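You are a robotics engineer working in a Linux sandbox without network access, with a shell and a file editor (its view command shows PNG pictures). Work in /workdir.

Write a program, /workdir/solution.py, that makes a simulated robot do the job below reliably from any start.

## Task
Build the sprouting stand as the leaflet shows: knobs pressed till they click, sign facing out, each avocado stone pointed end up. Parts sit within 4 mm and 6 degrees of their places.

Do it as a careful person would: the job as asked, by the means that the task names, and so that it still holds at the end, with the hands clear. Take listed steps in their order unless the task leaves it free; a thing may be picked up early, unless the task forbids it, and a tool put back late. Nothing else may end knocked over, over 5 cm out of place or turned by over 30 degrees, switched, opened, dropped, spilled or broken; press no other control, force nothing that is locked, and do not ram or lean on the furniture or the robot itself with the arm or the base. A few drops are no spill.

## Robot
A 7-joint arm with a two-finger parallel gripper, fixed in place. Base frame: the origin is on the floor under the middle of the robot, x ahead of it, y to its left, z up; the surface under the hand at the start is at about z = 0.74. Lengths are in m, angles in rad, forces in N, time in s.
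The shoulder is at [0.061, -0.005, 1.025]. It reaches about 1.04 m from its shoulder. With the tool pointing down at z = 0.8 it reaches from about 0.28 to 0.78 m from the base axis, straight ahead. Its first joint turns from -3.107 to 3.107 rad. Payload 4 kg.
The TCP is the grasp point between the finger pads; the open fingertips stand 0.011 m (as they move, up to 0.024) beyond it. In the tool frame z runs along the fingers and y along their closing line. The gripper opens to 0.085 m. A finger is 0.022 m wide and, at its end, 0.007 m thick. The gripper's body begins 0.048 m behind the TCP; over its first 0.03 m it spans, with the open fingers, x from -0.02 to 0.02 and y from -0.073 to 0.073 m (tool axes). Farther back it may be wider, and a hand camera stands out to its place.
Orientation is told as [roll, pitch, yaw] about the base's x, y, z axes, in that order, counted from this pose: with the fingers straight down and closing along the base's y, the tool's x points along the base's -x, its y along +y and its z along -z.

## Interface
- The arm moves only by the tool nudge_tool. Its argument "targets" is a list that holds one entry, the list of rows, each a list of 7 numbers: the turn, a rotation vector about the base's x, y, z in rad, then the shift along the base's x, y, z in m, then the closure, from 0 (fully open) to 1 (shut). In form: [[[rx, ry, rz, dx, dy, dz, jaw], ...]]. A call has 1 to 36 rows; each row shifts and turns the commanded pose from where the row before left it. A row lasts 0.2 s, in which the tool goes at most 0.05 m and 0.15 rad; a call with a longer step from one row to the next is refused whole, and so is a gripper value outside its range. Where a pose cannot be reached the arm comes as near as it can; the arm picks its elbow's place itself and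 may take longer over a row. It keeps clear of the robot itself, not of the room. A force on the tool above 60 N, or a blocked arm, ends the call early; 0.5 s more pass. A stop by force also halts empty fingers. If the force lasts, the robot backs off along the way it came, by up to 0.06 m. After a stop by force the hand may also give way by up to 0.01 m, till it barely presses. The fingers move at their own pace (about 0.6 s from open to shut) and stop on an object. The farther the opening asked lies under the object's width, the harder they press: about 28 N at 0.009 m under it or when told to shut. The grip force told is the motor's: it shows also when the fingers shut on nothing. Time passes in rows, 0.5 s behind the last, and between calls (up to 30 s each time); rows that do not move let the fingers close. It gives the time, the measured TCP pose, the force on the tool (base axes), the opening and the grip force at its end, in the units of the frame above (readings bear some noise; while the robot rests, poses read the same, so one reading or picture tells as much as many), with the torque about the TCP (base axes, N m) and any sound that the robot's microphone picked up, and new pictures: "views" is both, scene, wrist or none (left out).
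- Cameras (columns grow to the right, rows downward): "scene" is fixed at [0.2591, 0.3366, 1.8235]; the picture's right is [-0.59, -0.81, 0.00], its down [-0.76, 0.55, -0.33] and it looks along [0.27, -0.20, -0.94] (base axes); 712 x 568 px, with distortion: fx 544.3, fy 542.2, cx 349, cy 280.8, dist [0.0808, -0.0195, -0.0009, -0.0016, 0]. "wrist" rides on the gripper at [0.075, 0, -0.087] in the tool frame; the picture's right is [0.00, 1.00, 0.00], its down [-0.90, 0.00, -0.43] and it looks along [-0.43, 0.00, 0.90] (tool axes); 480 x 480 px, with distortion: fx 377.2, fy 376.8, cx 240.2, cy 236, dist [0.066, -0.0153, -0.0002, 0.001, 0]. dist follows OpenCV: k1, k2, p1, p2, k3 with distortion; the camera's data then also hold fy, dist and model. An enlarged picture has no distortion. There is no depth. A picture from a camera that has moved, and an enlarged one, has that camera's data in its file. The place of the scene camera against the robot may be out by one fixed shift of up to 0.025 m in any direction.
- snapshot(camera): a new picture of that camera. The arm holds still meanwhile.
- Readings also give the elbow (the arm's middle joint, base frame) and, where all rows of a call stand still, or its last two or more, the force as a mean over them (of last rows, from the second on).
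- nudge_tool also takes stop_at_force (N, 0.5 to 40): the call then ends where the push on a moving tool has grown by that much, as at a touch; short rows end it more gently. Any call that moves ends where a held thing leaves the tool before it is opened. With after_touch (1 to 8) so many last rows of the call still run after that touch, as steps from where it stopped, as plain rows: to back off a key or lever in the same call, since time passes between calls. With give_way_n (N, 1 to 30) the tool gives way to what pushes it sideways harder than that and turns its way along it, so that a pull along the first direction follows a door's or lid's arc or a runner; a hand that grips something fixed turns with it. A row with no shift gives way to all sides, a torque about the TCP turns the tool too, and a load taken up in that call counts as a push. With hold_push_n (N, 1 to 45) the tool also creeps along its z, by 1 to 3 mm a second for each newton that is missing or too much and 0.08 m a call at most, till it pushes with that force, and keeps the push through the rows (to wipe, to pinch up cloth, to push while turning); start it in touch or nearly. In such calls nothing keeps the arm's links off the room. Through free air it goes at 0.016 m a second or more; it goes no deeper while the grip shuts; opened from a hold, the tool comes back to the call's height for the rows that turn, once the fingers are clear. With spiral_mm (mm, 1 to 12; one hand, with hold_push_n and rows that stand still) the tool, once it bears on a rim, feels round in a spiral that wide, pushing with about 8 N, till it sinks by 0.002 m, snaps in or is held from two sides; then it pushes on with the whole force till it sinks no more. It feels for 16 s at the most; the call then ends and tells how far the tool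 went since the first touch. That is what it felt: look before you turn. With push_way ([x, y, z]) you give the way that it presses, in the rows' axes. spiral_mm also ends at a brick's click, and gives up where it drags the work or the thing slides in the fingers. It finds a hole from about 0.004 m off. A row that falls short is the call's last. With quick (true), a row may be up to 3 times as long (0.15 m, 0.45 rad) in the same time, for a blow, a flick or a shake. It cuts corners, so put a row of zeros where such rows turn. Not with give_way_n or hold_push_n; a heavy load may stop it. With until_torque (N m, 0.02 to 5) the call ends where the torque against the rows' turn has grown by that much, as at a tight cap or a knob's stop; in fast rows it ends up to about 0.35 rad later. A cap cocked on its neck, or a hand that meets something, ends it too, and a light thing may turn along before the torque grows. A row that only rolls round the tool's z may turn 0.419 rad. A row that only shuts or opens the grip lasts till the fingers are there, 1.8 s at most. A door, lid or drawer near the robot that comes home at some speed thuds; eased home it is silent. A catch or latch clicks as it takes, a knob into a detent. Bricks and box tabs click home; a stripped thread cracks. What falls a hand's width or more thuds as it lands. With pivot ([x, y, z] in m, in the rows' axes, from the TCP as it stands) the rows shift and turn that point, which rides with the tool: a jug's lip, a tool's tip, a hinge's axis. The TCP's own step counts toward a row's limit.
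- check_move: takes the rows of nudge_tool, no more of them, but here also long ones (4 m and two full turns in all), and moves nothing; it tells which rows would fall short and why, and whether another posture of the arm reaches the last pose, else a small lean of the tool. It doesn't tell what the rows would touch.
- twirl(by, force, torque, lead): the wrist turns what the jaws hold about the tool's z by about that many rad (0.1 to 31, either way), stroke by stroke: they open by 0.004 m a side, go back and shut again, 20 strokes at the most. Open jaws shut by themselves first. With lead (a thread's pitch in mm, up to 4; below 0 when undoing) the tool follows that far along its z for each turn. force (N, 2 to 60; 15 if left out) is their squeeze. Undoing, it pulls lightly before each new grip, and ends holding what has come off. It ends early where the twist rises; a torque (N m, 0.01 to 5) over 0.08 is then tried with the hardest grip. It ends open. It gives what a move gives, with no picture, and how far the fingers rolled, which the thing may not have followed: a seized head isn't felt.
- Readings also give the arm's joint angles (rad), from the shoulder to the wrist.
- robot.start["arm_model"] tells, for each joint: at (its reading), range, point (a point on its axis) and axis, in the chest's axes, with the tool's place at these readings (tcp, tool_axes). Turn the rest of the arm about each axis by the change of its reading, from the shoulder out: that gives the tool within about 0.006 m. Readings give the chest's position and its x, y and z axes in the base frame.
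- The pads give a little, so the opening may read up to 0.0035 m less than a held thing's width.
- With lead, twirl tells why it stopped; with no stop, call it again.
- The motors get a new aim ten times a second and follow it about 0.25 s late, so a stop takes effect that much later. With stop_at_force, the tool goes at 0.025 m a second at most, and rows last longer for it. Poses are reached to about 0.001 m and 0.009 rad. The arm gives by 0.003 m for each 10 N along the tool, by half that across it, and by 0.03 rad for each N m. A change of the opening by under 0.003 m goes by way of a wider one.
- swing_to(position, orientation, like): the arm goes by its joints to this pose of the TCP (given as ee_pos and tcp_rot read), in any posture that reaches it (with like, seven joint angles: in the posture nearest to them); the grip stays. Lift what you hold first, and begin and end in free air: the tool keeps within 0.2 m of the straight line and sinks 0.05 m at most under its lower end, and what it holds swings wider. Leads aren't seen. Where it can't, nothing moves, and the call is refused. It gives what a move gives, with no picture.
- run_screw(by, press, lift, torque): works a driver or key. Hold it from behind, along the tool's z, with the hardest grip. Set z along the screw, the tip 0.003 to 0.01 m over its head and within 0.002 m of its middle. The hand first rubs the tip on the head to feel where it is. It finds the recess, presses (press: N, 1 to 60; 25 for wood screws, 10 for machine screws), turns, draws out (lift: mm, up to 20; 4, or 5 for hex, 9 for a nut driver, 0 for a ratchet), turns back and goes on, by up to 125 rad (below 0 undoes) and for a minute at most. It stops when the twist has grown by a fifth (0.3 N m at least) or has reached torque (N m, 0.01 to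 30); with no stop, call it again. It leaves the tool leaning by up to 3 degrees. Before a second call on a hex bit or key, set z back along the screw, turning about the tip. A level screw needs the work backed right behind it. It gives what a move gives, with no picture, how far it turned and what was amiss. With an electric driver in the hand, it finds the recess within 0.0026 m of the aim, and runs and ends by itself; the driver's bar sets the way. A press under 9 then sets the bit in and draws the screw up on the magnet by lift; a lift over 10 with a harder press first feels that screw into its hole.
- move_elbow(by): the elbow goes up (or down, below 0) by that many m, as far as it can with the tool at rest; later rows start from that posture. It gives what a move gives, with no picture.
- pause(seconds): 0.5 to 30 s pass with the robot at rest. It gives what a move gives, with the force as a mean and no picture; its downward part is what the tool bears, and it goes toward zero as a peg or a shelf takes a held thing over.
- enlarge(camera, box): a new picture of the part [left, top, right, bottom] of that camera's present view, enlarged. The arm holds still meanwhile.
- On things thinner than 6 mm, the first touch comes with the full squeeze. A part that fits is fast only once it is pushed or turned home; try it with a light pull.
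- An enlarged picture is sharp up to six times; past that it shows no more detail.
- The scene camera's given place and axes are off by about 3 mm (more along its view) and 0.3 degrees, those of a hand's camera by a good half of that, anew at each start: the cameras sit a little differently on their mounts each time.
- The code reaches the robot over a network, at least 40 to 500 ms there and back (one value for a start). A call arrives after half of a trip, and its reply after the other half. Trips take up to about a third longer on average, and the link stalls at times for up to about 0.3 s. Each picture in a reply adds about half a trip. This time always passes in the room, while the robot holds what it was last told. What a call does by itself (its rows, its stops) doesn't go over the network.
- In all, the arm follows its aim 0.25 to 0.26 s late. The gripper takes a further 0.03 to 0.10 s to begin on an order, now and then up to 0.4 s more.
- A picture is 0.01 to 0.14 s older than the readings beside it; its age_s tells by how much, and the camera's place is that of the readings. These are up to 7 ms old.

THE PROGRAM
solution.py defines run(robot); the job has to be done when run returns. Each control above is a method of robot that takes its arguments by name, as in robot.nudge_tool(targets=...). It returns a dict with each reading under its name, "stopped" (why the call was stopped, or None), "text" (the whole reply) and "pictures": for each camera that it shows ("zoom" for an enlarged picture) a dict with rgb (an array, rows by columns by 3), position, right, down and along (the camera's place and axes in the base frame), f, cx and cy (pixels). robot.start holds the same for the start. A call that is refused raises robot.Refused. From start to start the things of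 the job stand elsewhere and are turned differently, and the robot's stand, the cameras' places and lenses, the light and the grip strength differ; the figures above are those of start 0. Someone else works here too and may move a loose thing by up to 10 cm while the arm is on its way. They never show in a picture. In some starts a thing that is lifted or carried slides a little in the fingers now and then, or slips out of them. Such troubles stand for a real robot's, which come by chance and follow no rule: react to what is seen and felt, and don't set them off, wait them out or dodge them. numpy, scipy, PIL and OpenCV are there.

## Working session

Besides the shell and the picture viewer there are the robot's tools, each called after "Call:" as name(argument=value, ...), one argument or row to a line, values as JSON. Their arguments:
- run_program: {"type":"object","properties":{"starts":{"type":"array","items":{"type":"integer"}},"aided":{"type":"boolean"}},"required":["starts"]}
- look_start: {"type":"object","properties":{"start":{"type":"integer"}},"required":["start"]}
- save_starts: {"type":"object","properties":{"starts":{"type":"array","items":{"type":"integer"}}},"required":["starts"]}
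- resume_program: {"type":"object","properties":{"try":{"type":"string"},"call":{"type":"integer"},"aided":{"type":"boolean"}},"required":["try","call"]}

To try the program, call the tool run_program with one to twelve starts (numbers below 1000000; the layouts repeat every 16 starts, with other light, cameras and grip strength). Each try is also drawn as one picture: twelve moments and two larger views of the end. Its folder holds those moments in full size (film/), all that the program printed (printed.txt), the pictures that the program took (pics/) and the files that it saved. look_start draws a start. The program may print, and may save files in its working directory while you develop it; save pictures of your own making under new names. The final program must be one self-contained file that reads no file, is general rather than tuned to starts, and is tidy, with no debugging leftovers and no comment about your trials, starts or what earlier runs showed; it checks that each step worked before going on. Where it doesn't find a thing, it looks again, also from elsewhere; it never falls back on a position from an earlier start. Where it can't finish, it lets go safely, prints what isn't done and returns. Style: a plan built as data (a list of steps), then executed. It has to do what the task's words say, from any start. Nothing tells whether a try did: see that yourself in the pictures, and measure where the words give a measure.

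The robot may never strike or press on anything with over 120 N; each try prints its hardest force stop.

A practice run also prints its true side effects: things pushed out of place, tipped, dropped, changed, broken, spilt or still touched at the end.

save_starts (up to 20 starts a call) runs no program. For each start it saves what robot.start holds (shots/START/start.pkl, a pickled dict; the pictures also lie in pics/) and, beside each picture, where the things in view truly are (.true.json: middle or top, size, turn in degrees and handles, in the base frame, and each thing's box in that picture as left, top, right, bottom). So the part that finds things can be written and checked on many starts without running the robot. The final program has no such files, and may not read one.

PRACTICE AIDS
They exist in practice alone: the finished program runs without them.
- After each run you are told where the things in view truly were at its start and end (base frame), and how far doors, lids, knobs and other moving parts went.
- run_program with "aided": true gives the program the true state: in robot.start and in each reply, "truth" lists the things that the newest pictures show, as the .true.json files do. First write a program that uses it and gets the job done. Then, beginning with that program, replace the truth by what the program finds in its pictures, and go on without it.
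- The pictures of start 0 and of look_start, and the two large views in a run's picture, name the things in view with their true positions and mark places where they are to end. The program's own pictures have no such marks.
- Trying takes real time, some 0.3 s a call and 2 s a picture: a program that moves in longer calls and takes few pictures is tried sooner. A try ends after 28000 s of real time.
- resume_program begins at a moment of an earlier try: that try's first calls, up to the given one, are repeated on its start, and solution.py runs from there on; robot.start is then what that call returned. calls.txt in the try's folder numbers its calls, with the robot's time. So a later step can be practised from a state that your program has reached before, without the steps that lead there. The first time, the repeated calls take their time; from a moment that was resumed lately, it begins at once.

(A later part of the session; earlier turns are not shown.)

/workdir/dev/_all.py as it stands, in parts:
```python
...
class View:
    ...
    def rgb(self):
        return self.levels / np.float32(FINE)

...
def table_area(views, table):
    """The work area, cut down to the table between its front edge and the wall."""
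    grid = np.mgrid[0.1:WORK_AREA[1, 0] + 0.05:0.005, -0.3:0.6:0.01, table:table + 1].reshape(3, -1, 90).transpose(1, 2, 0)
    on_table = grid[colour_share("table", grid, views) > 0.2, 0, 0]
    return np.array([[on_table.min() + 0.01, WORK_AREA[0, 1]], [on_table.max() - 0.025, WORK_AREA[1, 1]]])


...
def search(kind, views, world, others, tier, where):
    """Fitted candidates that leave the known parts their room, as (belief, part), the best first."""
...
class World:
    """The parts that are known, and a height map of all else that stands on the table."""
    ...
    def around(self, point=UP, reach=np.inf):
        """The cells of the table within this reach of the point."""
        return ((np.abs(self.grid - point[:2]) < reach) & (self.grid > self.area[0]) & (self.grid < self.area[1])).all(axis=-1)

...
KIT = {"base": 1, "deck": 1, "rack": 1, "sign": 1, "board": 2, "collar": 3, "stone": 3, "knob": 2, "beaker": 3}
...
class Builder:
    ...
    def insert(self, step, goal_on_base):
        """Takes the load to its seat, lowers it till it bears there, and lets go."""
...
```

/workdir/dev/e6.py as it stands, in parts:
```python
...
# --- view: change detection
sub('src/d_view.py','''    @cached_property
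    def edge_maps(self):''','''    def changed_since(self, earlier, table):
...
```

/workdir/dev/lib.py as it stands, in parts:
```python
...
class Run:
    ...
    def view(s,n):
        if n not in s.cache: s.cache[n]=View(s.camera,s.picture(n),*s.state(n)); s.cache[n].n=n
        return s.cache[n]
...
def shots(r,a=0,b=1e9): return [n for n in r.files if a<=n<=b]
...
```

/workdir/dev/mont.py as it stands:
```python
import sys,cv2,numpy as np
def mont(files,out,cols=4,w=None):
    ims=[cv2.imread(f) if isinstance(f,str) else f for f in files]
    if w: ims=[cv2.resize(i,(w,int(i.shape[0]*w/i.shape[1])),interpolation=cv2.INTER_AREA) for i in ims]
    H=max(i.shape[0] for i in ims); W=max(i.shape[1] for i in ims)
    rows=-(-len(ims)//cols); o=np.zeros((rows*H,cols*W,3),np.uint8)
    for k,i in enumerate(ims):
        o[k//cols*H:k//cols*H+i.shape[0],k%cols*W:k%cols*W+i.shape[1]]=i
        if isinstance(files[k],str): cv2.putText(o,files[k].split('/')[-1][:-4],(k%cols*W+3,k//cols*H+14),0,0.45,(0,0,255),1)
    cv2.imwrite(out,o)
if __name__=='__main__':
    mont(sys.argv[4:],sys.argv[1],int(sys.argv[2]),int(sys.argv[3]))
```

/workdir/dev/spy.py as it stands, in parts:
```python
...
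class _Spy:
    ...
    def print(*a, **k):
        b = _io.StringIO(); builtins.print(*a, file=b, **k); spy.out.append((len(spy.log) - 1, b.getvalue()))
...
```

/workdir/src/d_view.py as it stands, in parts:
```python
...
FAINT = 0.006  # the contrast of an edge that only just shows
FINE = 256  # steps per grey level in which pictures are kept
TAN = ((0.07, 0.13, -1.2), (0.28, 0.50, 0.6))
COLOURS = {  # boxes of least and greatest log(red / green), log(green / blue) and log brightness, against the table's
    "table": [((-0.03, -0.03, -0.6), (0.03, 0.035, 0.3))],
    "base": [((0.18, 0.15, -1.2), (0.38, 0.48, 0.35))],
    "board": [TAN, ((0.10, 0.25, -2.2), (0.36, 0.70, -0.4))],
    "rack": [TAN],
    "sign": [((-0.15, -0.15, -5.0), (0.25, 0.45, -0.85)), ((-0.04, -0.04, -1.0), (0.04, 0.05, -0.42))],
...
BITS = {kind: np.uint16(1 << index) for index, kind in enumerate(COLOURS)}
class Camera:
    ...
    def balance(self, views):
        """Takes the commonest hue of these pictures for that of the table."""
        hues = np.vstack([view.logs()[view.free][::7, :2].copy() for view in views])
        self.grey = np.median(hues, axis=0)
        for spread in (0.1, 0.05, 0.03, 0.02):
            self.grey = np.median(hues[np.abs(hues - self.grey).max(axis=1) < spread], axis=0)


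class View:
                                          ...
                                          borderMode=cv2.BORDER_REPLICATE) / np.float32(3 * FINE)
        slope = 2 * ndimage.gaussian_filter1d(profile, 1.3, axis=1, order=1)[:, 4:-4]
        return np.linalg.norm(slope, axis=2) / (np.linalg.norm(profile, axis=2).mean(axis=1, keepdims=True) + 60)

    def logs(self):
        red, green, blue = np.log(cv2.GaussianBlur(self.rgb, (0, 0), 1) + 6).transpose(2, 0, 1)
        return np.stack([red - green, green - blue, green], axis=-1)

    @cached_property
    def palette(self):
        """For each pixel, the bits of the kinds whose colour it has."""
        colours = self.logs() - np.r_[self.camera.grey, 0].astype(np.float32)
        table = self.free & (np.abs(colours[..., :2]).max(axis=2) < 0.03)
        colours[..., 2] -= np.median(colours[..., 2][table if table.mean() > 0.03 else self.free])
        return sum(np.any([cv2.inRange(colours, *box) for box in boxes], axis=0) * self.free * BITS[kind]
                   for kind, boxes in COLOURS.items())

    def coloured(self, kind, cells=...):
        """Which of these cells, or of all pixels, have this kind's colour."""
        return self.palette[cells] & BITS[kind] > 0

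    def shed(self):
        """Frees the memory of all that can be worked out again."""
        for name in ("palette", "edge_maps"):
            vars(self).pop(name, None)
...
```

```bash
cd /workdir; cat src/i_pilot.py src/k_build.py
```

```text
# ---------------------------------------------------------------- getting about

HAND_MARGIN, LOAD_MARGIN = 0.035, 0.02
DETOURS = [(0, 0), *product((-0.06, -0.1, -0.15, -0.2), (0, 0.025, -0.025))]


class Pilot:
    """Takes the hand and its load, a part whose place is in the tool's frame, over all that is on the table."""

    def __init__(self, arm, world):
        self.arm, self.world = arm, world
        self.load = None

    def body(self):
        points = [hand_points(round(self.arm.opening, 3))[::3], HAND_CORNERS]
        if self.load:
            points += [self.load.hull, apply(self.load.place, self.load.shape.skin)]
        return np.vstack(points)

    def skyline(self):
        return self.world.skyline(LOAD_MARGIN if self.load else HAND_MARGIN)

    def travel(self, goal):
        for _ in range(3):
            self.head_for(goal)
            if np.abs(apply(self.arm.tool, HAND_CORNERS) - apply(goal, HAND_CORNERS)).max() < 0.025:
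                return
        raise Trouble("the arm did not get there")

    def head_for(self, goal):
        """Goes toward the goal as far as the arm follows."""
        arm, path, step = self.arm, self.course(goal), 0.035 if self.load else 0.048
        if path[0][2, 3] > arm.aim[2, 3] + 0.005:
            arm.glide(path[0], step=step)
        if path[-1][2, 3] > goal[2, 3] + 0.005:
            arm.glide(*path[1:], step=step)
            arm.glide(goal, step=0.025)
        else:
            arm.glide(*path[1:-1], goal, step=step)

    def course(self, goal):
        """Poses from over here to over the goal. A load is drawn back and taken round tall things, if it can be."""
        arm, world, body = self.arm, self.world, self.body()
        for tallest in (0.1, 0.15, 0.2) if self.load else ():
            skyline = world.skyline(LOAD_MARGIN, tallest)
            for via in (shifted(arm.aim, [*detour, 0]) for detour in DETOURS):
                path = self.clearing([arm.aim, *arm.route(arm.aim, via)[:-1], via, *arm.route(via, goal)], skyline)
                gaps = np.array([world.gap(apply(tool, body)) for tool in path])
                gone = np.array([length((tool - arm.aim)[:2, 3]) for tool in path])
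                if (gaps > np.minimum(0.9 * LOAD_MARGIN, gaps[0] + 0.2 * gone - CELL)).all() and arm.strain(via) < np.inf:
                    return path
        return self.clearing([arm.aim, *arm.route(arm.aim, goal)], self.skyline())

    def clearing(self, path, skyline):
        """The path, raised where it has to be to clear the skyline. A load is carried low."""
        levels, body = np.array([tool[2, 3] for tool in path]), self.body()
        needs = levels - [self.world.headroom(tool, body, skyline) for tool in path]
        least = np.r_[levels[0], np.full(len(path) - 2, levels.min()), levels[-1]] if self.load else levels
        least = np.maximum(least, ndimage.maximum_filter1d(needs, 3))
        least = np.minimum(np.maximum.accumulate(least), np.maximum.accumulate(least[::-1])[::-1])
        order = np.arange(len(path))
        heights = (least - 0.035 * np.abs(order[:, None] - order)).max(axis=1)
        return [self.arm.within_reach(raised(tool, rise)) for tool, rise in zip(path, heights - levels)]


# ---------------------------------------------------------------- the job

@dataclass(frozen=True)
class Step:
    """A part of this kind goes to the seat (mm in the base's frame), entry mm deep into or onto another."""
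    name: str
    kind: str
    seat: tuple
    entry: float
    onto: str


ENDS, HOLES = {"left": -120, "right": 120}, {"middle": 0, "left": -72, "right": 72}
PLAN = [
    *(Step(f"{side} end board", "board", (x, 8, 12), 18, "base") for side, x in ENDS.items()),
    Step("sign", "sign", (0, -41.4, 12), 18, "base"),
    Step("deck", "deck", (0, 8, 82), 20, "board"),
    *(Step(f"{side} knob", "knob", (x, 8, 90), 12, "board") for side, x in ENDS.items()),
    *(Step(f"{side} beaker", "beaker", (x, 8, 30), 60, "deck") for side, x in HOLES.items()),
    *(Step(f"{side} collar", "collar", (x, 8, 114), 8, "beaker") for side, x in HOLES.items()),
    *(Step(f"{side} stone", "stone", (x, 8, 118), 14, "collar") for side, x in HOLES.items()),
]
MOST_OFF, MOST_TILT = 4 * MM, 6 * DEG
SELF_CENTRING = ("knob", "collar", "stone")
PUSHES = {"board": (6, 12), "sign": (6, 12), "deck": (6,), "knob": (6, 12, 20), "beaker": (6,), "collar": (6,), "stone": (3,)}
MOST_ATTEMPTS = 12
FEELERS = [(0, 0), (0, 0), (1.5, 0), (-1.5, 0), (0, 1.5), (0, -1.5)]


class Builder:
    def __init__(self, robot):
        self.robot = robot
        self.arm, self.world = Arm(robot), World()
        self.pilot, self.planner = Pilot(self.arm, self.world), Planner(self.arm, self.world)
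        self.eyes = Eyes(robot, self.arm, self.world, self.pilot)
        self.attempts = dict.fromkeys([*PLAN, None], 0)
        self.move = None

    def seat(self, step):
        return self.world.base.place @ pose(np.array(step.seat) * MM)

    def sits(self, part, step):
        """Whether the part is in this step's seat: well within the tolerances or, after several attempts, within them."""
        share = 0.83 if self.attempts[step] < 4 else 1
        seat = Part(step.kind, self.seat(step))
        twist = min(length(turn_of(place[:3, :3].T @ part.place[:3, :3])) for place in alike(step.kind, seat.place))
        return (length(part.middle - seat.middle) < (1.25 if step.kind in SELF_CENTRING else share) * MOST_OFF
                and (angle_between(part.axis, UP) if part.shape.round else twist) < share * MOST_TILT)

    def open_steps(self):
        return [step for step in PLAN if not any(part.step is step for part in self.world.parts)]

    def execute(self):
        """Works on the first open step till none is left and a last look agrees."""
        self.eyes.get_bearings()
        in_doubt = False
        while True:
            step = next(iter(self.open_steps()), None)
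            self.attempts[step] += 2 if self.eyes.at_a_loss else 1
            if self.attempts[step] > MOST_ATTEMPTS:
                raise Trouble("too many attempts")
            try:
                if in_doubt:
                    self.take_stock()
                    step, in_doubt = next(iter(self.open_steps()), None), False
                if step:
                    self.work_on(step)
                elif self.look_over_stand():
                    return
            except (Trouble, self.robot.Refused) as trouble:
                print(f"{step.name if step else 'last look'}: {trouble}")
                in_doubt = True

    def take_stock(self):
        """Frees the hand and finds all parts anew; a lost one may be in a seat, or part of the way in."""
        self.free_hand()
        self.eyes.survey([Part(step.kind, raised(self.seat(step), share * step.entry * MM))
                          for step in PLAN for share in (0, 0.5, 1)])

    def work_on(self, step):
        seat = Part(step.kind, self.seat(step))
        loose = [part for part in self.world.of(step.kind) if not part.step]
        loose = [part for part in loose if overlap(part, seat)] or loose
        if self.eyes.missing(step.kind):
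            raise Trouble(f"a {step.kind} is nowhere to be seen")
        part, clicks = loose[0], self.arm.clicks
        if not self.sits(part, step):
            self.move = self.planner.to_seat(loose, seat.place)
            part = self.move.part
            if part is None:
                self.world.parts = self.world.but(*loose)
                raise Trouble("found no way to take hold of it")
            if not self.pick_up(self.move):
                return
            clicks = self.arm.clicks
            if not overlap(Part(step.kind, self.move.goal), seat):
                return self.rest(part)
            self.insert(step, inverse(self.world.base.place) @ self.move.goal)
        if step.kind == "knob" and self.arm.clicks == clicks:
            self.press(part)
        self.inspect(part, step)

    def hover(self, tool, part):
        """The pose over this grasp of the part from which the camera has it in view and the fingers are clear of it."""
        tips = apply(tool, [0, 0, fingertip(self.arm.opening)])[2] - PAD_HALF_WIDTH * abs(tool[2, 0])
        return self.arm.within_reach(shifted(tool, way_out(tool) * max(part.top + 0.025 - tips, 0.05)))

    def pick_up(self, move):
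        """Grasps the part and lifts it; False if it turns out to have moved, so that the move needs planning anew."""
        arm, part = self.arm, move.part
        planned, spin = Part(part.kind, part.place), inverse(part.place) @ move.start
        arm.jaw = 1 - move.grip.opening(SPARE_BEFORE) / FULL_OPENING
        self.pilot.travel(self.hover(move.start @ move.hold, part))
        self.eyes.confirm(part)
        if np.abs(part.hull - planned.hull).max() > 8 * MM:
            self.eyes.find_anew(part, plain=part.kind != "stone")  # which may have toppled
            return False
        move.start = part.place @ spin
        grasp = move.start @ move.hold
        over = self.hover(grasp, part)
        near = shifted(over, -0.018 * way_out(grasp))
        arm.go(near, step=0.02, rest=1)
        arm.trim(near, 0.7 * MM)
        self.world.parts.remove(part)
        self.planner.failed_grasps.append(grasp)  # till the lift has proved it
        if not self.close_on(grasp, move.grip):
            arm.set_opening(move.grip.opening(SPARE_BEFORE))
            arm.go(over, step=0.02)
            raise Trouble(f"the fingers did not get hold of the {part.kind}")
        arm.holding = arm.opening
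        self.pilot.load = Part(part.kind, shifted(inverse(move.hold), apply(inverse(arm.tool), grasp[:3, 3]) * [1, 0, 1]))
        arm.go(raised(grasp, 0.025), step=0.012)
        self.planner.failed_grasps.pop()
        return True

    def close_on(self, grasp, grip):
        """Feels its way down to the grasp and squeezes; returns whether the fingers hold something of the grip's width."""
        arm = self.arm
        if not arm.move(grasp, step=0.005, stop_at_force=5):
            arm.trim(grasp, 0.8 * MM)
        elif length(arm.tool[:3, 3] - grasp[:3, 3]) > 3 * MM:
            return False
        else:
            arm.go(shifted(arm.tool, 0.7 * MM * way_out(grasp)))
        arm.set_opening(grip.opening(SQUEEZE))
        return max(grip.width - 5, 1.5) < arm.opening / MM < grip.width + 3

    def aim_at(self, step, goal, view):
        """The goal, shifted to suit how the parts that are to hold this one sit in their own play."""
        shifts, held = [], Part(step.kind, view.tool @ self.pilot.load.place)
        for part in self.world.of(step.onto):
            if part.step and length((part.middle - goal[:3, 3])[:2]) < max(part.shape.size[0], held.shape.size[0]) / 2:
                part.place = fit(part, [view], freedom((1, 1, 0), (0, 0, 0.3)), [*self.world.but(part), held],
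                                 (3, 2, 1.5)).place
                shifts.append((part.place - self.seat(part.step))[:3, 3] * [1, 1, 0])
        return shifted(goal, np.mean(shifts, axis=0)) if shifts else goal

    def line_up(self, step, goal_on_base):
        """Measures the stand and the load, and follows the stand if need be; returns the tool's pose at the seat."""
        for _ in range(2):
            if abs(self.arm.opening - self.arm.holding) > 2.2 * MM:
                raise Trouble("it has worked loose in the fingers")
            view = self.eyes.confirm(self.world.base)
            put = self.aim_at(step, self.world.base.place @ goal_on_base, view) @ inverse(self.pilot.load.place)
            over = raised(put, step.entry * MM + 0.02)
            if length((over - self.arm.aim)[:3, 3]) < 0.02:
                break
            self.pilot.travel(over)
        return put

    def insert(self, step, goal_on_base):
        """Takes the load to its seat, lowers it till it bears there, and lets go."""
        arm, load, entry = self.arm, self.pilot.load, step.entry * MM
        self.pilot.travel(raised(self.world.base.place @ goal_on_base @ inverse(load.place), entry + 0.02))
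        for feeler in FEELERS:
            put = self.line_up(step, goal_on_base)
            put = shifted(put, about_z(heading(put)) @ [*feeler, 0] * MM)
            over, ready, clicks = raised(put, entry + 0.02), raised(put, entry + 0.004), arm.clicks
            arm.go(ready, step=0.005, rest=1, stop_at_force=6)
            arm.trim(ready)
            for push in PUSHES[step.kind]:
                arm.move(raised(put, -0.012), step=0.0005 * min(push, 6), stop_at_force=push)
                short = arm.tool[2, 3] - put[2, 3]
                if arm.clicks > clicks if step.kind == "knob" else short < 2.5 * MM:
                    break
                if short > entry - 1.5 * MM and push > 6:
                    break
            if short < (3 * MM if step.kind == "deck" else 0.55 * entry):
                if step.kind == "beaker":  # its hole is too wide to centre it
                    arm.trim(raised(put, short))
                return self.let_go(raised(arm.tool @ load.place, -short))
            arm.go(over, step=0.015, rest=2)
        raise Trouble("it does not go in")

    def set_down(self, goal):
        """Puts the load on the table, or back where it came from."""
        arm, load = self.arm, self.pilot.load
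        self.pilot.travel(raised(goal @ inverse(load.place), 0.035))
        self.eyes.measure_load(self.eyes.snap())
        put = goal @ inverse(load.place)
        arm.go(raised(put, 0.025), step=0.012, rest=1)
        arm.trim(raised(put, 0.025))
        arm.move(raised(put, -0.006), step=0.0025, stop_at_force=3)
        self.let_go(raised(arm.tool @ load.place, put[2, 3] - arm.tool[2, 3]))

    def rest(self, part):
        """Sets the load down on its way to the seat; a round part is looked for again, as it may roll."""
        self.set_down(self.move.goal)
        if part.shape.round:
            self.eyes.find_anew(part, plain=False)

    def let_go(self, place):
        arm, move = self.arm, self.move
        move.part.place = place
        self.world.parts.append(move.part)
        arm.holding = self.pilot.load = None
        arm.set_opening(move.grip.opening(SPARE_AFTER))
        arm.go(self.hover(arm.tool, move.part), step=0.02, rest=2)

    def press(self, knob):
        """Presses on the knob with the shut fingers till it clicks or goes no further."""
        arm, clicks = self.arm, self.arm.clicks
        tips = apply(knob.place, [0, 0, knob.shape.size[2]])
        tools = [pose(tips - fingertip(0) * axes[:, 2], axes) for axes in
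                 (tool_axes(yaw * DEG, lean * DEG) for yaw in range(0, 360, 15) for lean in (-20, -10, 0, 10, 20))]
        tool = min(tools, key=lambda tool: self.planner.awkwardness(tool) + self.planner.crowding(tool, 0, knob))
        self.pilot.travel(raised(tool, 0.03))
        arm.set_opening(0)
        for push in (12, 25):
            arm.move(raised(tool, -0.015), step=0.003, stop_at_force=push)
            if arm.clicks > clicks:
                break
        arm.go(raised(tool, 0.05), step=0.02)
        arm.set_opening(0.05, rest=2)

    def inspect(self, part, step):
        """Measures a part that should be seated, and counts its step as done if it is."""
        eyes, others = self.eyes, self.world.but(part)
        views = (eyes.measure_axis(part) if part.kind == "stone" else
                 list(eyes.look_around(part, 2, (45, 55), 0.24)) if part.kind == "sign" else []) or [eyes.snap()]
        motions = freedom((2, 2, 2), (0, 0, 0)) if part.kind == "stone" else freedom((2, 2, 1), (0.5, 0.5, 1))
        fits = [fit(part, views, motions, others)]
        if support(fits[0], views, others) < 0.7 * SURE[part.kind]:
            to_seat = Part(step.kind, self.seat(step)).middle - part.middle
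            fits += [fit(Part(part.kind, shifted(part.place, to_seat + np.array([x, y, 0]) * MM)), views, motions, others)
                     for x, y in FEELERS[1:]]
        part.place = max(fits, key=lambda fitted: support(fitted, views, others)).place
        if support(part, views, others) < (1 if part.kind == "stone" else 0.5) * SURE[part.kind]:
            self.world.parts.remove(part)
            raise Trouble(f"the {part.kind} is not in its seat")
        if part.kind == "sign":
            eyes.read_sign(part, views)
        part.step = step if self.sits(part, step) else None

    def look_over_stand(self):
        """A last look at what lies on top; returns whether all is in its place."""
        views = list(self.eyes.look_around(self.world.of("deck")[0], 3, (45, 55), 0.3))
        self.eyes.review(views)
        for stone in self.world.of("stone"):
            if not self.sits(fit(stone, views, freedom((2, 2, 2), (8, 8, 0)), self.world.but(stone)), stone.step):
                self.inspect(stone, stone.step)
        return not self.open_steps()

    def free_hand(self):
        """Puts back what the hand still holds, and rises clear of everything."""
        arm = self.arm
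        if arm.holding:
            self.set_down(self.move.start)
        self.pilot.load = None
        arm.aim = arm.tool.copy()
        arm.move(arm.within_reach(raised(arm.tool, np.clip(self.world.table + 0.25 - arm.tool[2, 3], 0.005, 0.15))), step=0.025)
        arm.set_opening(FULL_OPENING)


def run(robot):
    builder = Builder(robot)
    try:
        builder.execute()
    except Exception as trouble:  # whatever the cause, the hand must still let go safely
        print(f"Giving up: {trouble}")
    try:
        builder.free_hand()
    except (Trouble, robot.Refused) as trouble:
        print(f"Could not clear the hand: {trouble}")
    undone = [step.name for step in builder.open_steps()]
    print("Not done: " + ", ".join(undone) if undone else "The stand is built.")
```

Call:
save_starts(
  starts=[300,301,302,303,304,305,306,307,308,309,310,311,312,313,314,315,316,317,318,319],
)

```text
shots/300: start.pkl, pics/000_scene.true.json, pics/000_wrist.true.json
shots/301: start.pkl, pics/000_scene.true.json, pics/000_wrist.true.json
shots/302: start.pkl, pics/000_scene.true.json, pics/000_wrist.true.json
shots/303: start.pkl, pics/000_scene.true.json, pics/000_wrist.true.json
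shots/304: start.pkl, pics/000_scene.true.json, pics/000_wrist.true.json
shots/305: start.pkl, pics/000_scene.true.json, pics/000_wrist.true.json
shots/306: start.pkl, pics/000_scene.true.json, pics/000_wrist.true.json
shots/307: start.pkl, pics/000_scene.true.json, pics/000_wrist.true.json
shots/308: start.pkl, pics/000_scene.true.json, pics/000_wrist.true.json
shots/309: start.pkl, pics/000_scene.true.json, pics/000_wrist.true.json
shots/310: start.pkl, pics/000_scene.true.json, pics/000_wrist.true.json
shots/311: start.pkl, pics/000_scene.true.json, pics/000_wrist.true.json
shots/312: start.pkl, pics/000_scene.true.json, pics/000_wrist.true.json
shots/313: start.pkl, pics/000_scene.true.json, pics/000_wrist.true.json
shots/314: start.pkl, pics/000_scene.true.json, pics/000_wrist.true.json
shots/315: start.pkl, pics/000_scene.true.json, pics/000_wrist.true.json
shots/316: start.pkl, pics/000_scene.true.json, pics/000_wrist.true.json
shots/317: start.pkl, pics/000_scene.true.json, pics/000_wrist.true.json
shots/318: start.pkl, pics/000_scene.true.json, pics/000_wrist.true.json
shots/319: start.pkl, pics/000_scene.true.json, pics/000_wrist.true.json
```

```bash
cd /workdir; ls shots | wc -l; ls shots | head -50 | tr '\n' ' '; cat dev/q57.py; ls dev | tr '\n' ' '
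```

```text
36
0 1 10 11 12 13 14 15 2 3 300 301 302 303 304 305 306 307 308 309 310 311 312 313 314 315 316 317 318 319 4 5 6 7 8 9 from lib import *
r=Run('034_start205'); V=[r.view(n) for n in shots(r,0,23)]; r.camera.balance(V); print('grey',r.camera.grey*100, table_area(V,.74))
t=[t for t in r.log[0]['truth'] if 'base' in t['name']][0]; base=Part('base',tpose(t))
ims=[];ms=[]
for v in V:
    ims.append(cv2.resize(np.clip(v.rgb[...,::-1],0,255).astype(np.uint8),(320,320)))
    m=np.zeros((480,480,3),np.uint8); m[v.coloured('table')]=(90,90,90); m[v.coloured('base')]=(0,100,255); m[v.coloured('deck')]=(0,255,0);m[v.coloured('stone')]=(0,0,160)
    ms.append(cv2.resize(m,(320,320)))
    p=apply(base.place,np.mgrid[-100:101:20,-20:40:10,30:31].reshape(3,-1).T*MM); p=p[v.shows(p)]
    if len(p): print(v.n,len(p),np.percentile(v.logs()[v.cells(v.project(p))]-np.r_[r.camera.grey,np.median(v.logs()[...,2][v.coloured('table')])],[10,50,90],axis=0).T.round(2).tolist(),v.coloured('table').mean().round(2))
ims.append(ims[0]*0); ms.append(ms[0]*0)
cv2.imwrite('/tmp/c.png',np.vstack([np.hstack(x) for x in (ims[:6],ms[:6],ims[6:],ms[6:])]))
_all.py _resume.py a.py b.py body_zoom.py cal0.py calls.py crop.py drop.py dropall.py dropbig.py dropflat.py dropsmall.py e1.py e10.py e2.py e3.py e4.py e5.py e6.py e7.py e8.py e9.py ed.py end033.png endmont.py ends.py ends033.txt held.py lib.py mk.sh mkresume.py mont.py moves.py o.png o_37.png o_39.png o_40.png o_42.png prof.py q1.py q10.py q11.py q12.py q13.py q14.py q2.py q20.py q21.pkl q21.py q22.py q23.png q23.py q24.py q25.py q26.py q27.png q27.py q3.py q4.py q40.py q41.py q42.py q43.py q44.py q45.py q46.py q47.py q48.py q5.py q50.py q51.py q52.py q53.py q54.py q55.py q56.py q57.py q58.py q6.py q7.py q8.py q9.py rep.py rep.sh replay.py solution_027.py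 solution_033.py spy.py sub.py t1.py t10.py t11.py t12.py t13.py t14.py t15.py t16.py t17.py t17b.py t17c.py t18.py t19.py t2.py t20.py t21.py t22.py t23.py t24.py t25.py t26.py t27.py t28.py t29.py t3.py t30.py t31.py t32.py t33.py t34.py t35.py t36.py t37.py t38.py t39.py t4.py t40.py t41.py t42.py t43.py t44.py t45.py t46.py t47.py t48.py t49.py t5.py t50.py t51.py t6.py t7.py t8.py t9.py trace.py x0.py 
```

Call:
save_starts(
  starts=[320,321,322,323,324,325,326,327,328,329,330,331,332,333,334,335,336,337,338,339],
)

```text
shots/320: start.pkl, pics/000_scene.true.json, pics/000_wrist.true.json
shots/321: start.pkl, pics/000_scene.true.json, pics/000_wrist.true.json
shots/322: start.pkl, pics/000_scene.true.json, pics/000_wrist.true.json
shots/323: start.pkl, pics/000_scene.true.json, pics/000_wrist.true.json
shots/324: start.pkl, pics/000_scene.true.json, pics/000_wrist.true.json
shots/325: start.pkl, pics/000_scene.true.json, pics/000_wrist.true.json
shots/326: start.pkl, pics/000_scene.true.json, pics/000_wrist.true.json
shots/327: start.pkl, pics/000_scene.true.json, pics/000_wrist.true.json
shots/328: start.pkl, pics/000_scene.true.json, pics/000_wrist.true.json
shots/329: start.pkl, pics/000_scene.true.json, pics/000_wrist.true.json
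shots/330: start.pkl, pics/000_scene.true.json, pics/000_wrist.true.json
shots/331: start.pkl, pics/000_scene.true.json, pics/000_wrist.true.json
shots/332: start.pkl, pics/000_scene.true.json, pics/000_wrist.true.json
shots/333: start.pkl, pics/000_scene.true.json, pics/000_wrist.true.json
shots/334: start.pkl, pics/000_scene.true.json, pics/000_wrist.true.json
shots/335: start.pkl, pics/000_scene.true.json, pics/000_wrist.true.json
shots/336: start.pkl, pics/000_scene.true.json, pics/000_wrist.true.json
shots/337: start.pkl, pics/000_scene.true.json, pics/000_wrist.true.json
shots/338: start.pkl, pics/000_scene.true.json, pics/000_wrist.true.json
shots/339: start.pkl, pics/000_scene.true.json, pics/000_wrist.true.json
```

Call:
save_starts(
  starts=[340,341,342,343,344,345,346,347,348,349,350,351,352,353,354,355,356,357,358,359],
)

```text
shots/340: start.pkl, pics/000_scene.true.json, pics/000_wrist.true.json
shots/341: start.pkl, pics/000_scene.true.json, pics/000_wrist.true.json
shots/342: start.pkl, pics/000_scene.true.json, pics/000_wrist.true.json
shots/343: start.pkl, pics/000_scene.true.json, pics/000_wrist.true.json
shots/344: start.pkl, pics/000_scene.true.json, pics/000_wrist.true.json
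shots/345: start.pkl, pics/000_scene.true.json, pics/000_wrist.true.json
shots/346: start.pkl, pics/000_scene.true.json, pics/000_wrist.true.json
shots/347: start.pkl, pics/000_scene.true.json, pics/000_wrist.true.json
shots/348: start.pkl, pics/000_scene.true.json, pics/000_wrist.true.json
shots/349: start.pkl, pics/000_scene.true.json, pics/000_wrist.true.json
shots/350: start.pkl, pics/000_scene.true.json, pics/000_wrist.true.json
shots/351: start.pkl, pics/000_scene.true.json, pics/000_wrist.true.json
shots/352: start.pkl, pics/000_scene.true.json, pics/000_wrist.true.json
shots/353: start.pkl, pics/000_scene.true.json, pics/000_wrist.true.json
shots/354: start.pkl, pics/000_scene.true.json, pics/000_wrist.true.json
shots/355: start.pkl, pics/000_scene.true.json, pics/000_wrist.true.json
shots/356: start.pkl, pics/000_scene.true.json, pics/000_wrist.true.json
shots/357: start.pkl, pics/000_scene.true.json, pics/000_wrist.true.json
shots/358: start.pkl, pics/000_scene.true.json, pics/000_wrist.true.json
shots/359: start.pkl, pics/000_scene.true.json, pics/000_wrist.true.json
```

Call:
save_starts(
  starts=[360,361,362,363,364,365,366,367,368,369,370,371,372,373,374,375,376,377,378,379],
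)

```text
shots/360: start.pkl, pics/000_scene.true.json, pics/000_wrist.true.json
shots/361: start.pkl, pics/000_scene.true.json, pics/000_wrist.true.json
shots/362: start.pkl, pics/000_scene.true.json, pics/000_wrist.true.json
shots/363: start.pkl, pics/000_scene.true.json, pics/000_wrist.true.json
shots/364: start.pkl, pics/000_scene.true.json, pics/000_wrist.true.json
shots/365: start.pkl, pics/000_scene.true.json, pics/000_wrist.true.json
shots/366: start.pkl, pics/000_scene.true.json, pics/000_wrist.true.json
shots/367: start.pkl, pics/000_scene.true.json, pics/000_wrist.true.json
shots/368: start.pkl, pics/000_scene.true.json, pics/000_wrist.true.json
shots/369: start.pkl, pics/000_scene.true.json, pics/000_wrist.true.json
shots/370: start.pkl, pics/000_scene.true.json, pics/000_wrist.true.json
shots/371: start.pkl, pics/000_scene.true.json, pics/000_wrist.true.json
shots/372: start.pkl, pics/000_scene.true.json, pics/000_wrist.true.json
shots/373: start.pkl, pics/000_scene.true.json, pics/000_wrist.true.json
shots/374: start.pkl, pics/000_scene.true.json, pics/000_wrist.true.json
shots/375: start.pkl, pics/000_scene.true.json, pics/000_wrist.true.json
shots/376: start.pkl, pics/000_scene.true.json, pics/000_wrist.true.json
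shots/377: start.pkl, pics/000_scene.true.json, pics/000_wrist.true.json
shots/378: start.pkl, pics/000_scene.true.json, pics/000_wrist.true.json
shots/379: start.pkl, pics/000_scene.true.json, pics/000_wrist.true.json
```

Call:
save_starts(
  starts=[380,381,382,383,384,385,386,387,388,389,390,391,392,393,394,395,396,397,398,399],
)

```text
shots/380: start.pkl, pics/000_scene.true.json, pics/000_wrist.true.json
shots/381: start.pkl, pics/000_scene.true.json, pics/000_wrist.true.json
shots/382: start.pkl, pics/000_scene.true.json, pics/000_wrist.true.json
shots/383: start.pkl, pics/000_scene.true.json, pics/000_wrist.true.json
shots/384: start.pkl, pics/000_scene.true.json, pics/000_wrist.true.json
shots/385: start.pkl, pics/000_scene.true.json, pics/000_wrist.true.json
shots/386: start.pkl, pics/000_scene.true.json, pics/000_wrist.true.json
shots/387: start.pkl, pics/000_scene.true.json, pics/000_wrist.true.json
shots/388: start.pkl, pics/000_scene.true.json, pics/000_wrist.true.json
shots/389: start.pkl, pics/000_scene.true.json, pics/000_wrist.true.json
shots/390: start.pkl, pics/000_scene.true.json, pics/000_wrist.true.json
shots/391: start.pkl, pics/000_scene.true.json, pics/000_wrist.true.json
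shots/392: start.pkl, pics/000_scene.true.json, pics/000_wrist.true.json
shots/393: start.pkl, pics/000_scene.true.json, pics/000_wrist.true.json
shots/394: start.pkl, pics/000_scene.true.json, pics/000_wrist.true.json
shots/395: start.pkl, pics/000_scene.true.json, pics/000_wrist.true.json
shots/396: start.pkl, pics/000_scene.true.json, pics/000_wrist.true.json
shots/397: start.pkl, pics/000_scene.true.json, pics/000_wrist.true.json
shots/398: start.pkl, pics/000_scene.true.json, pics/000_wrist.true.json
shots/399: start.pkl, pics/000_scene.true.json, pics/000_wrist.true.json
```

```bash
cd /workdir; cat dev/lib.py; cat dev/q58.py; cat > dev/r1.py <<'E'
import glob,cv2,numpy as np,os
rows=[]
for d in glob.glob('/workdir/shots/*')+glob.glob('/workdir/runs/*'):
    out=[]
    for cam in('wrist','scene'):
        f=f'{d}/pics/000_{cam}.png'
        if not os.path.exists(f): out+=[0,0,0,0]; continue
        im=cv2.imread(f)
        if cam=='wrist': im=im[:290]
        out+=[*np.percentile(im.reshape(-1,3),70,axis=0),(im.min(axis=2)>=253).mean()*100]
    rows.append((d.split('/')[-1],out))
seen={}
for n,o in rows:
    if o[1]: seen[n.split('start')[-1]]=o
a=sorted(seen.items(),key=lambda kv:-kv[1][1])
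print(len(a))
for k,o in a[:16]+a[-8:]: print(k,np.round(o).astype(int))
E
python dev/r1.py
```

```text
import glob,pickle,sys,os,time
_src=''.join(open(f).read() for f in sorted(glob.glob('/workdir/src/*.py')))
open('/workdir/dev/_all.py','w').write(_src) if not os.path.exists('/workdir/dev/_all.py') or open('/workdir/dev/_all.py').read()!=_src else None
sys.path.insert(0,'/workdir/dev')
from _all import *
import _all
from mont import mont
np.set_printoptions(precision=2,suppress=True,linewidth=170)
class Run:
    def __init__(s,pat):
        s.d=sorted(glob.glob('/workdir/runs/'+pat))[-1]; L=pickle.load(open(s.d+'/log.pkl','rb'))
        s.log,s.notes,s.out=L['log'],L['notes'],L['out']; s.camera=Camera(); s.cache={}
        s.files=dict(zip([n for n,e in enumerate(s.log) if n and e['pictures']],[f for f in sorted(glob.glob(s.d+'/pics/*.png'),key=lambda f:int(f.split('/')[-1].split('_')[0])) if '/000_' not in f]))
    def state(s,n):
        while 'ee_pos' not in s.log[n]: n-=1
        e=s.log[n]; return pose(e['ee_pos'],Rotation.from_euler('xyz',e['tcp_rot']).as_matrix()@FINGERS_DOWN),e['grip_width']
    def picture(s,n):
        k,p=list(s.log[n]['pictures'].items())[-1]
        return dict(p,rgb=cv2.imread(s.files[n])[...,::-1].copy())
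    def view(s,n):
        if n not in s.cache: s.cache[n]=View(s.camera,s.picture(n),*s.state(n)); s.cache[n].n=n
        return s.cache[n]
    def tagged(s,tag): return [n for t,n in s.notes if t==tag]
    def truth(s,ns,kind):
        res=[]
        for n in np.atleast_1d(ns):
            for t in s.log[n].get('truth') or []:
                if t['name'].endswith(kind) and all(length(np.array(t['centre'])-r['centre'])>.01 for r in res): res.append(t)
        return res
def tpose(t): return pose([*t['centre'][:2],t['centre'][2]-t['size'][2]/2],about_z(t['yaw']*DEG))
def draw(view,items,box=None,scale=3,mask=False,gain=1):
    """items: (kind,pose)"""
    im=np.clip(view.rgb[...,::-1]*gain,0,255).astype(np.uint8).copy()
    if mask: im[~view.free]=im[~view.free]//2+np.array([80,0,80],np.uint8)
    P=[]
    for k,T in items:
        sh=SHAPES[k] if isinstance(k,str) else k
        p,_=sh.edges(apply(inverse(T),view.eye[:3,3]),view.pixel_size(T[:3,3])*4); P.append(view.project(apply(T,p)))
    if box is None:
        u=P[0]; c=(u.min(0)+u.max(0))/2; h=max(np.ptp(u,axis=0).max()/2*1.25,25); box=(c[0]-h,c[1]-h,c[0]+h,c[1]+h); scale=scale*80/h
    M=np.array([[scale,0,-box[0]*scale],[0,scale,-box[1]*scale]],float)
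    o=cv2.warpAffine(im,M,(int(round((box[2]-box[0])*scale)),int(round((box[3]-box[1])*scale))),flags=cv2.INTER_CUBIC)
    for u in P:
        for x,y in u@M[:,:2].T+M[:,2]:
            if abs(x)<1e4 and abs(y)<1e4: cv2.circle(o,(int(x*8),int(y*8)),8,(255,0,255),-1,cv2.LINE_AA,3)
    cv2.putText(o,str(getattr(view,'n','')),(3,14),0,.5,(0,255,255),1)
    return o
RUNS=['010_start%d'%n for n in range(16,28)]
def calibrated(pat):
    r=Run(pat); ns=r.tagged('survey')+r.tagged('cal'); r.camera.balance([r.view(n) for n in r.tagged('survey')])
    r.base=calibrate(r.camera,Part('base',tpose(r.truth(ns,'base')[0])),[r.view(n) for n in ns]); return r
def true_world(r,clutter=True):
    ns=r.tagged('survey'); V=[r.view(n) for n in ns]; w=World(); w.table=r.base.place[2,3]; w.area=table_area(V,w.table)
    w.parts=[r.base]+[Part(k,tpose(t)) for k in SHAPES if k not in('base','rack') for t in r.truth([0]+ns,k)]
    b=min(w.of('board'),key=lambda p:p.middle[0]); T=b.place@pose([-.0017,0,-.005]); w.parts.append(Part('rack',T))
    d=w.of('deck')[0]; d.place=search('deck',V,w,[],0,w.around(d.middle,.02))[0][1].place
    if clutter: w.map_clutter(V+[r.view(n) for n in r.tagged('cal')])
    return w
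def show_map(w,s=2):
    c=cv2.applyColorMap((np.sqrt(w.clutter/.3).clip(0,1)*255).astype(np.uint8),cv2.COLORMAP_JET); c[w.clutter==0]=40; c[w.heights(w.parts)>0]=255
    return cv2.resize(c[::-1,::-1],None,fx=s,fy=s,interpolation=0)
class FakeRobot:
    def __init__(s,start): s.start=start
def restore(r,n,name=None):
    """Builder with the state of the last note at or before call n"""
    note=[x for x in r.notes if x[1]<=n and (name is None or x[0]==name)][-1]; st=note[2]
    b=Builder(FakeRobot(r.log[0])); w=b.world; w.table,w.area=st['table'],st['area']
    w.parts=[Part(k,p.copy(),None if i is None else PLAN[i]) for k,p,i in st['parts']]
    r.camera.mount,r.camera.grey=st['mount'].copy(),st['grey']; b.eyes.camera=r.camera
    b.pilot.load=st['load'] and Part(st['load'][0],st['load'][1].copy())
    b.arm.tool,b.arm.opening=r.state(note[1]); b.arm.aim=b.arm.tool.copy()
    return b
def shots(r,a=0,b=1e9): return [n for n in r.files if a<=n<=b]
def nearest_truth(r,n,part):
    for m in range(n,max(n-3,-1),-1):
        c=[t for t in r.log[m].get('truth') or [] if t['name'].endswith(part.kind)]
        if c: return min(c,key=lambda t:length(part.middle-t['centre']))
import glob,cv2,numpy as np,json,os
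rows={}
for d in sorted(glob.glob('/workdir/runs/0*_start*')):
    if int(d.split('/')[-1][:3])<20: continue
    ps=sorted(glob.glob(d+'/pics/*_wrist.png'),key=lambda p:int(p.split('/')[-1].split('_')[0]))
    if len(ps)<12: continue
    a=[cv2.imread(p) for p in ps[:6]]
    rows[int(d.split('start')[-1])]=(np.median([np.median(x[:280,:,1]) for x in a[1:]]),np.mean([(x.min(axis=2)>250).mean() for x in a[1:]]),np.median(a[0][...,1]),a[0].mean(),ps[0].split('/')[-1],d.split('/')[-1])
r=sorted(rows.values(),key=lambda x:-x[0]); print(len(r))
for x in r[:10]+r[-5:]: print(x)
print(np.percentile([x[0] for x in r],[0,5,25,50,75,95,100]))
d='/workdir/runs/034_start205'
ps=sorted(glob.glob(d+'/pics/*.png'),key=lambda p:int(p.split('/')[-1].split('_')[0]))
print([(p.split('/')[-1][:-4],int(cv2.imread(p).mean())) for p in ps])
sel=ps[:2]+ps[13:17]+[ps[-1],ps[-3]]
cv2.imwrite('/tmp/c.png',np.vstack([np.hstack([cv2.resize(cv2.imread(p),(450,400)) for p in sel[i:i+4]]) for i in (0,4)]))
print(open(ps[1][:-4]+'.json').read())
208
205 [255 255 255  68 132 142 142   0]
318 [208 216 214   0 192 202 203   2]
133 [208 211 213   0 165 168 163   0]
399 [205 207 192   0 150 159 158   0]
362 [190 204 213   0 147 166 168   0]
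357 [199 199 189   2 165 173 168   0]
13 [187 197 196   1 163 178 184   0]
356 [185 189 193   2 171 181 188   0]
328 [178 189 182   0 163 168 150   0]
147 [187 189 183   0 187 193 190   6]
19 [163 189 201   0 171 180 180   2]
3 [175 188 189   2 191 211 218   4]
124 [184 188 184   3 161 169 168   0]
200 [186 188 177   2 161 176 171   0]
121 [186 187 178   2 170 171 157   0]
146 [175 184 183   0 168 180 184   1]
103 [121 125 121   0 148 163 159   0]
358 [120 124 133   0 131 131 124   0]
317 [112 122 129   0 160 175 187   0]
14 [119 122 113   0 132 144 150   0]
339 [112 122 125   0 144 149 145   0]
138 [117 120 121   0 132 139 139   0]
10 [117 116 119   0 149 154 149   0]
208 [ 99  99  96   0 143 148 149   0]
```

```bash
cd /workdir/dev; export OMP_NUM_THREADS=1 OPENBLAS_NUM_THREADS=1; cat > r2.py <<'E'
from lib import *
r=Run('034_start205'); ns=shots(r,0,23); print(ns, len(r.files))
V=[r.view(n) for n in ns]
ims=[np.clip(v.rgb[...,::-1],0,255).astype(np.uint8) for v in V]
sel=[0,1,2,3,4,6,7,8,9]
rm=np.vstack([np.hstack([ims[i] for i in sel[j:j+3]]) for j in (0,3,6)])
cv2.imwrite('/tmp/c.png',rm)
E
rm -f /tmp/c.png; timeout 100 python r2.py
```

```text
[3, 5, 7, 9, 11, 13, 15, 17, 19, 21, 23] 84
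```

View /tmp/c.png

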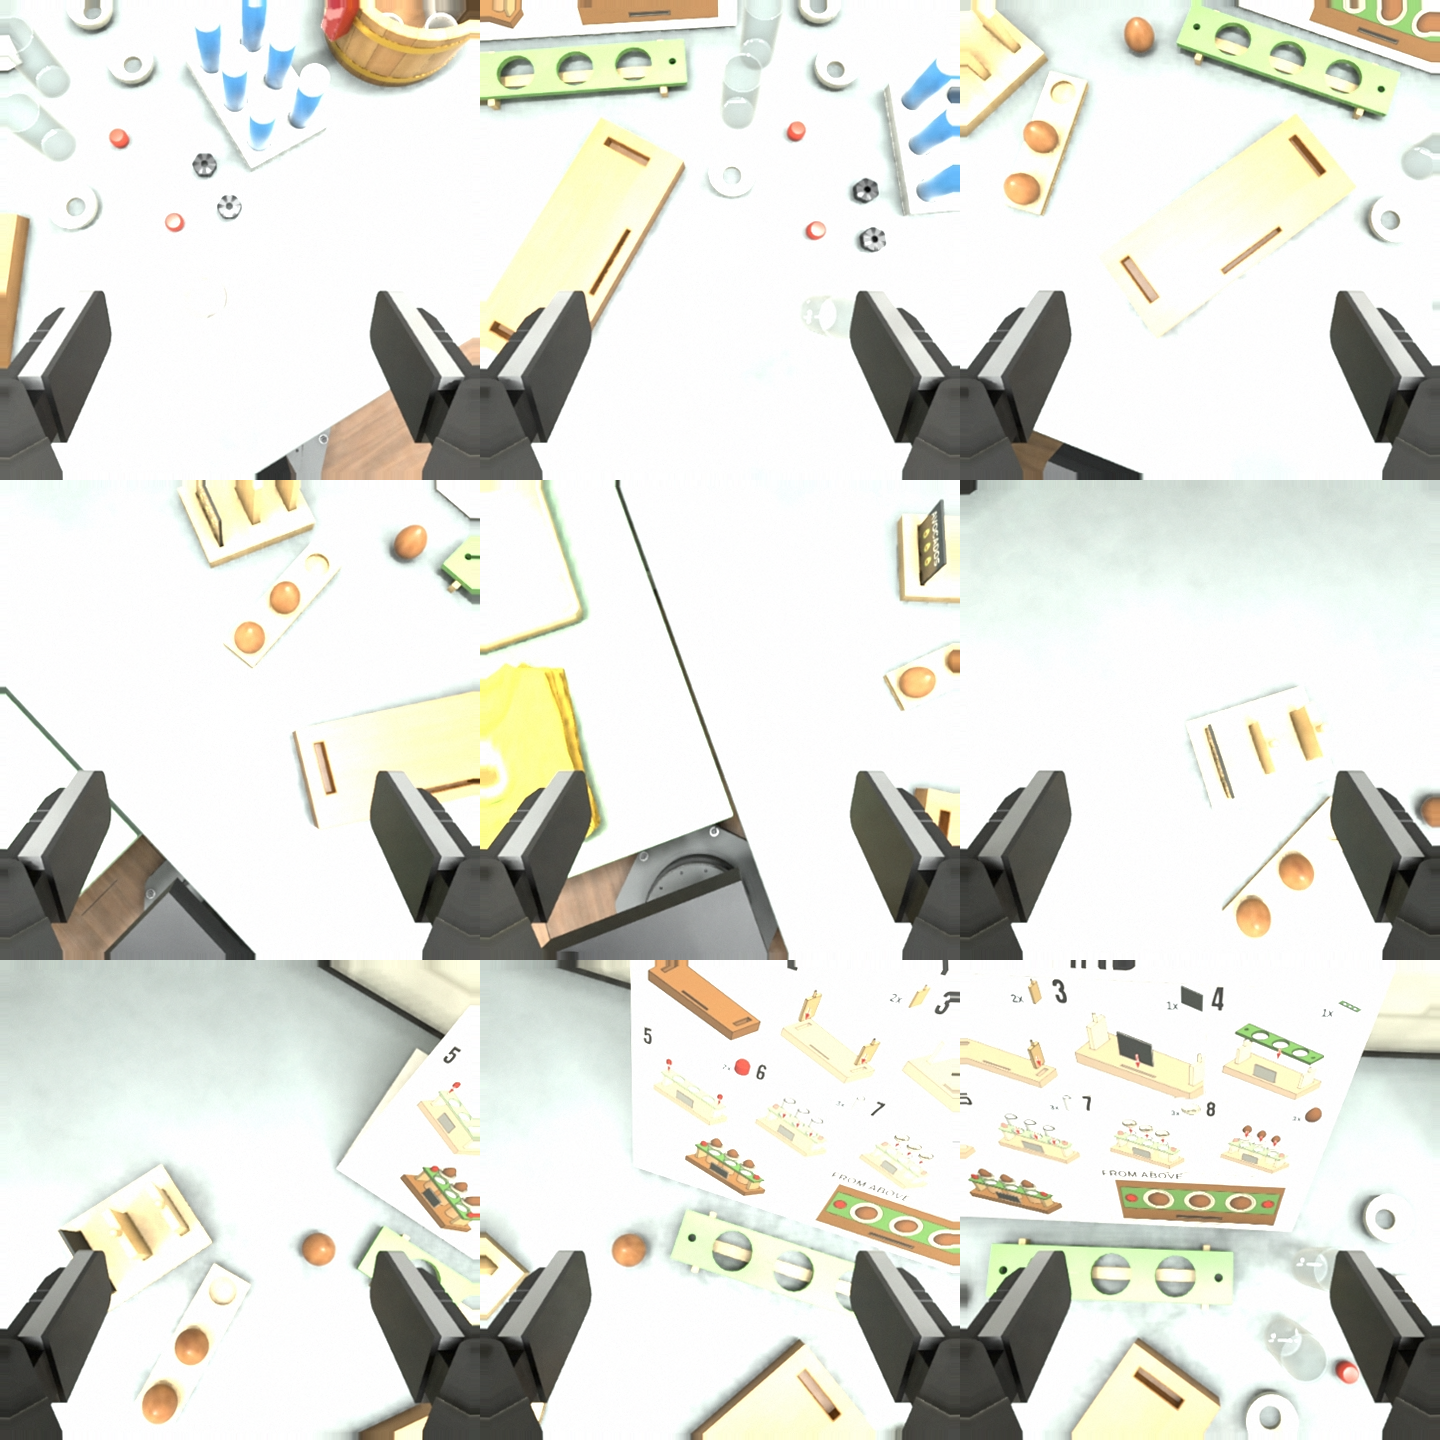

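```bash
cd /workdir; cp -r src src_034; export OMP_NUM_THREADS=1 OPENBLAS_NUM_THREADS=1; python - <<'E'
import sys; sys.path.insert(0,'dev'); from sub import sub
sub('src/d_view.py','''FINE = 256  # steps per grey level in which pictures are kept
''','''FINE = 256  # steps per grey level in which pictures are kept
CLIPPED = 248  # a channel above this level may be brighter than it shows
''')
sub('src/d_view.py','''        hues = np.vstack([view.logs()[view.free][::7, :2].copy() for view in views])
''','''        hues = np.vstack([view.logs()[view.free & ~view.clipped().any(axis=2)][::7, :2].copy() for view in views])
''')
sub('src/d_view.py','''    @cached_property
    def palette(self):
        """For each pixel, the bits of the kinds whose colour it has."""
        colours = self.logs() - np.r_[self.camera.grey, 0].astype(np.float32)
        table = self.free & (np.abs(colours[..., :2]).max(axis=2) < 0.03)
        colours[..., 2] -= np.median(colours[..., 2][table if table.mean() > 0.03 else self.free])
        return sum(np.any([cv2.inRange(colours, *box) for box in boxes], axis=0) * self.free * BITS[kind]
                   for kind, boxes in COLOURS.items())
''','''    def clipped(self):
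        return cv2.GaussianBlur(self.rgb, (0, 0), 1) > CLIPPED

    @cached_property
    def palette(self):
        """For each pixel, the bits of the kinds whose colour it has, or may have where glare has clipped it."""
        colours, clipped = self.logs() - np.r_[self.camera.grey, 0].astype(np.float32), self.clipped()
        slack = clipped * np.float32(np.where(clipped.all(axis=2, keepdims=True), 0.06, 0.4))
        least, most = colours - slack[..., [1, 2, 2]] * np.float32([1, 1, 0]), colours + slack[..., [0, 1, 1]]
        table = self.free & (np.maximum(least, -most)[..., :2].max(axis=2) < 0.03)
        level = np.array([0, 0, np.median(colours[..., 2][table if table.mean() > 0.03 else self.free])])
        return sum(np.any([cv2.inRange(least, (-9, -9, -9), high + level) & cv2.inRange(most, low + level, (9, 9, 9))
                           for low, high in boxes], axis=0) * self.free * BITS[kind] for kind, boxes in COLOURS.items())
''')
E
cd dev; cat > r3.py <<'E'
from lib import *
r=Run(sys.argv[1]); V=[r.view(n) for n in shots(r,0,1e9)[:11]]; r.camera.balance(V); print('grey',r.camera.grey*100, table_area(V,.74))
ms=[]
for v in V:
    t=time.time(); v.palette; dt=time.time()-t
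    m=np.zeros((480,480,3),np.uint8)
    for k,c in (('table',(90,90,90)),('deck',(0,255,0)),('rack',(0,200,200)),('base',(0,100,255)),('stone',(0,0,160)),('knob',(255,0,255))): m[v.coloured(k)]=c
    m[v.coloured('collar')&~v.coloured('table')]=255
    m[v.coloured('collar')&v.coloured('table')]=140
    ms.append(cv2.resize(m,(360,360)))
print(dt)
ms.append(ms[0]*0)
cv2.imwrite('/tmp/c.png',np.vstack([np.hstack(ms[i:i+4]) for i in (0,4,8)]))
w=World(); w.area=table_area(V,.74)
for k in KIT:
    t=time.time(); res=search(k,V,w,w.parts,0,w.around()); print(k,[(round(s,2),(p.middle*1000).round().astype(int).tolist()) for s,p in res[:KIT[k]+2]],round(time.time()-t,1))
    w.parts+=[p for s,p in res[:KIT[k]] if s>.2]
print([(t['name'][-6:],(np.array(t['centre'])*1000).round().astype(int).tolist()) for t in r.log[0]['truth']])
E
rm -f /tmp/c.png; timeout 400 python r3.py 034_start205
```

```text
grey [-5.15  3.1 ] [[ 0.11 -0.42]
 [ 1.04  0.82]]
1.1920928955078125e-06
base [(np.float64(0.49), [479, 120, 755])] 5.5
deck [(np.float64(0.54), [700, 121, 757]), (np.float64(0.09), [689, 120, 747]), (np.float64(0.08), [1037, -281, 756])] 8.7
rack [(np.float64(0.28), [558, 487, 748])] 5.3
sign [(np.float64(0.65), [181, 640, 774]), (np.float64(0.64), [181, 661, 774]), (np.float64(0.38), [184, 133, 774])] 0.7
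board [(np.float64(0.53), [559, 486, 790]), (np.float64(0.45), [606, 467, 790]), (np.float64(0.31), [183, -212, 790]), (np.float64(0.23), [504, 496, 790])] 3.4
collar [(np.float64(0.18), [1021, -395, 750]), (np.float64(0.14), [774, -193, 750]), (np.float64(0.12), [1023, -312, 750]), (np.float64(0.1), [568, 367, 750]), (np.float64(0.1), [868, -368, 750])] 0.9
stone [(np.float64(0.55), [499, 363, 766]), (np.float64(0.55), [433, 358, 766]), (np.float64(0.52), [664, 304, 762]), (np.float64(0.21), [966, 277, 767]), (np.float64(0.19), [773, 94, 766])] 0.7
knob [(np.float64(0.6), [603, -144, 750]), (np.float64(0.57), [477, -154, 750]), (np.float64(0.22), [883, -387, 750]), (np.float64(0.21), [568, 364, 750])] 0.6
beaker [(np.float64(0.34), [715, -107, 786]), (np.float64(0.29), [636, -75, 786]), (np.float64(0.19), [552, -320, 786]), (np.float64(0.18), [381, -145, 786]), (np.float64(0.15), [843, -390, 786])] 1.3
[('k base', [480, 119, 755]), (' board', [560, 486, 790]), (' board', [606, 467, 790]), ('k sign', [512, 505, 774]), ('d deck', [700, 120, 758]), ('beaker', [380, -147, 786]), ('collar', [552, -61, 750]), (' stone', [434, 357, 767]), ('beaker', [636, -76, 786]), ('collar', [682, -206, 750]), (' stone', [499, 362, 767]), ('beaker', [716, -107, 786]), ('collar', [775, -195, 750]), (' stone', [665, 304, 763]), ('n knob', [477, -155, 750]), ('n knob', [603, -146, 750])]
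```

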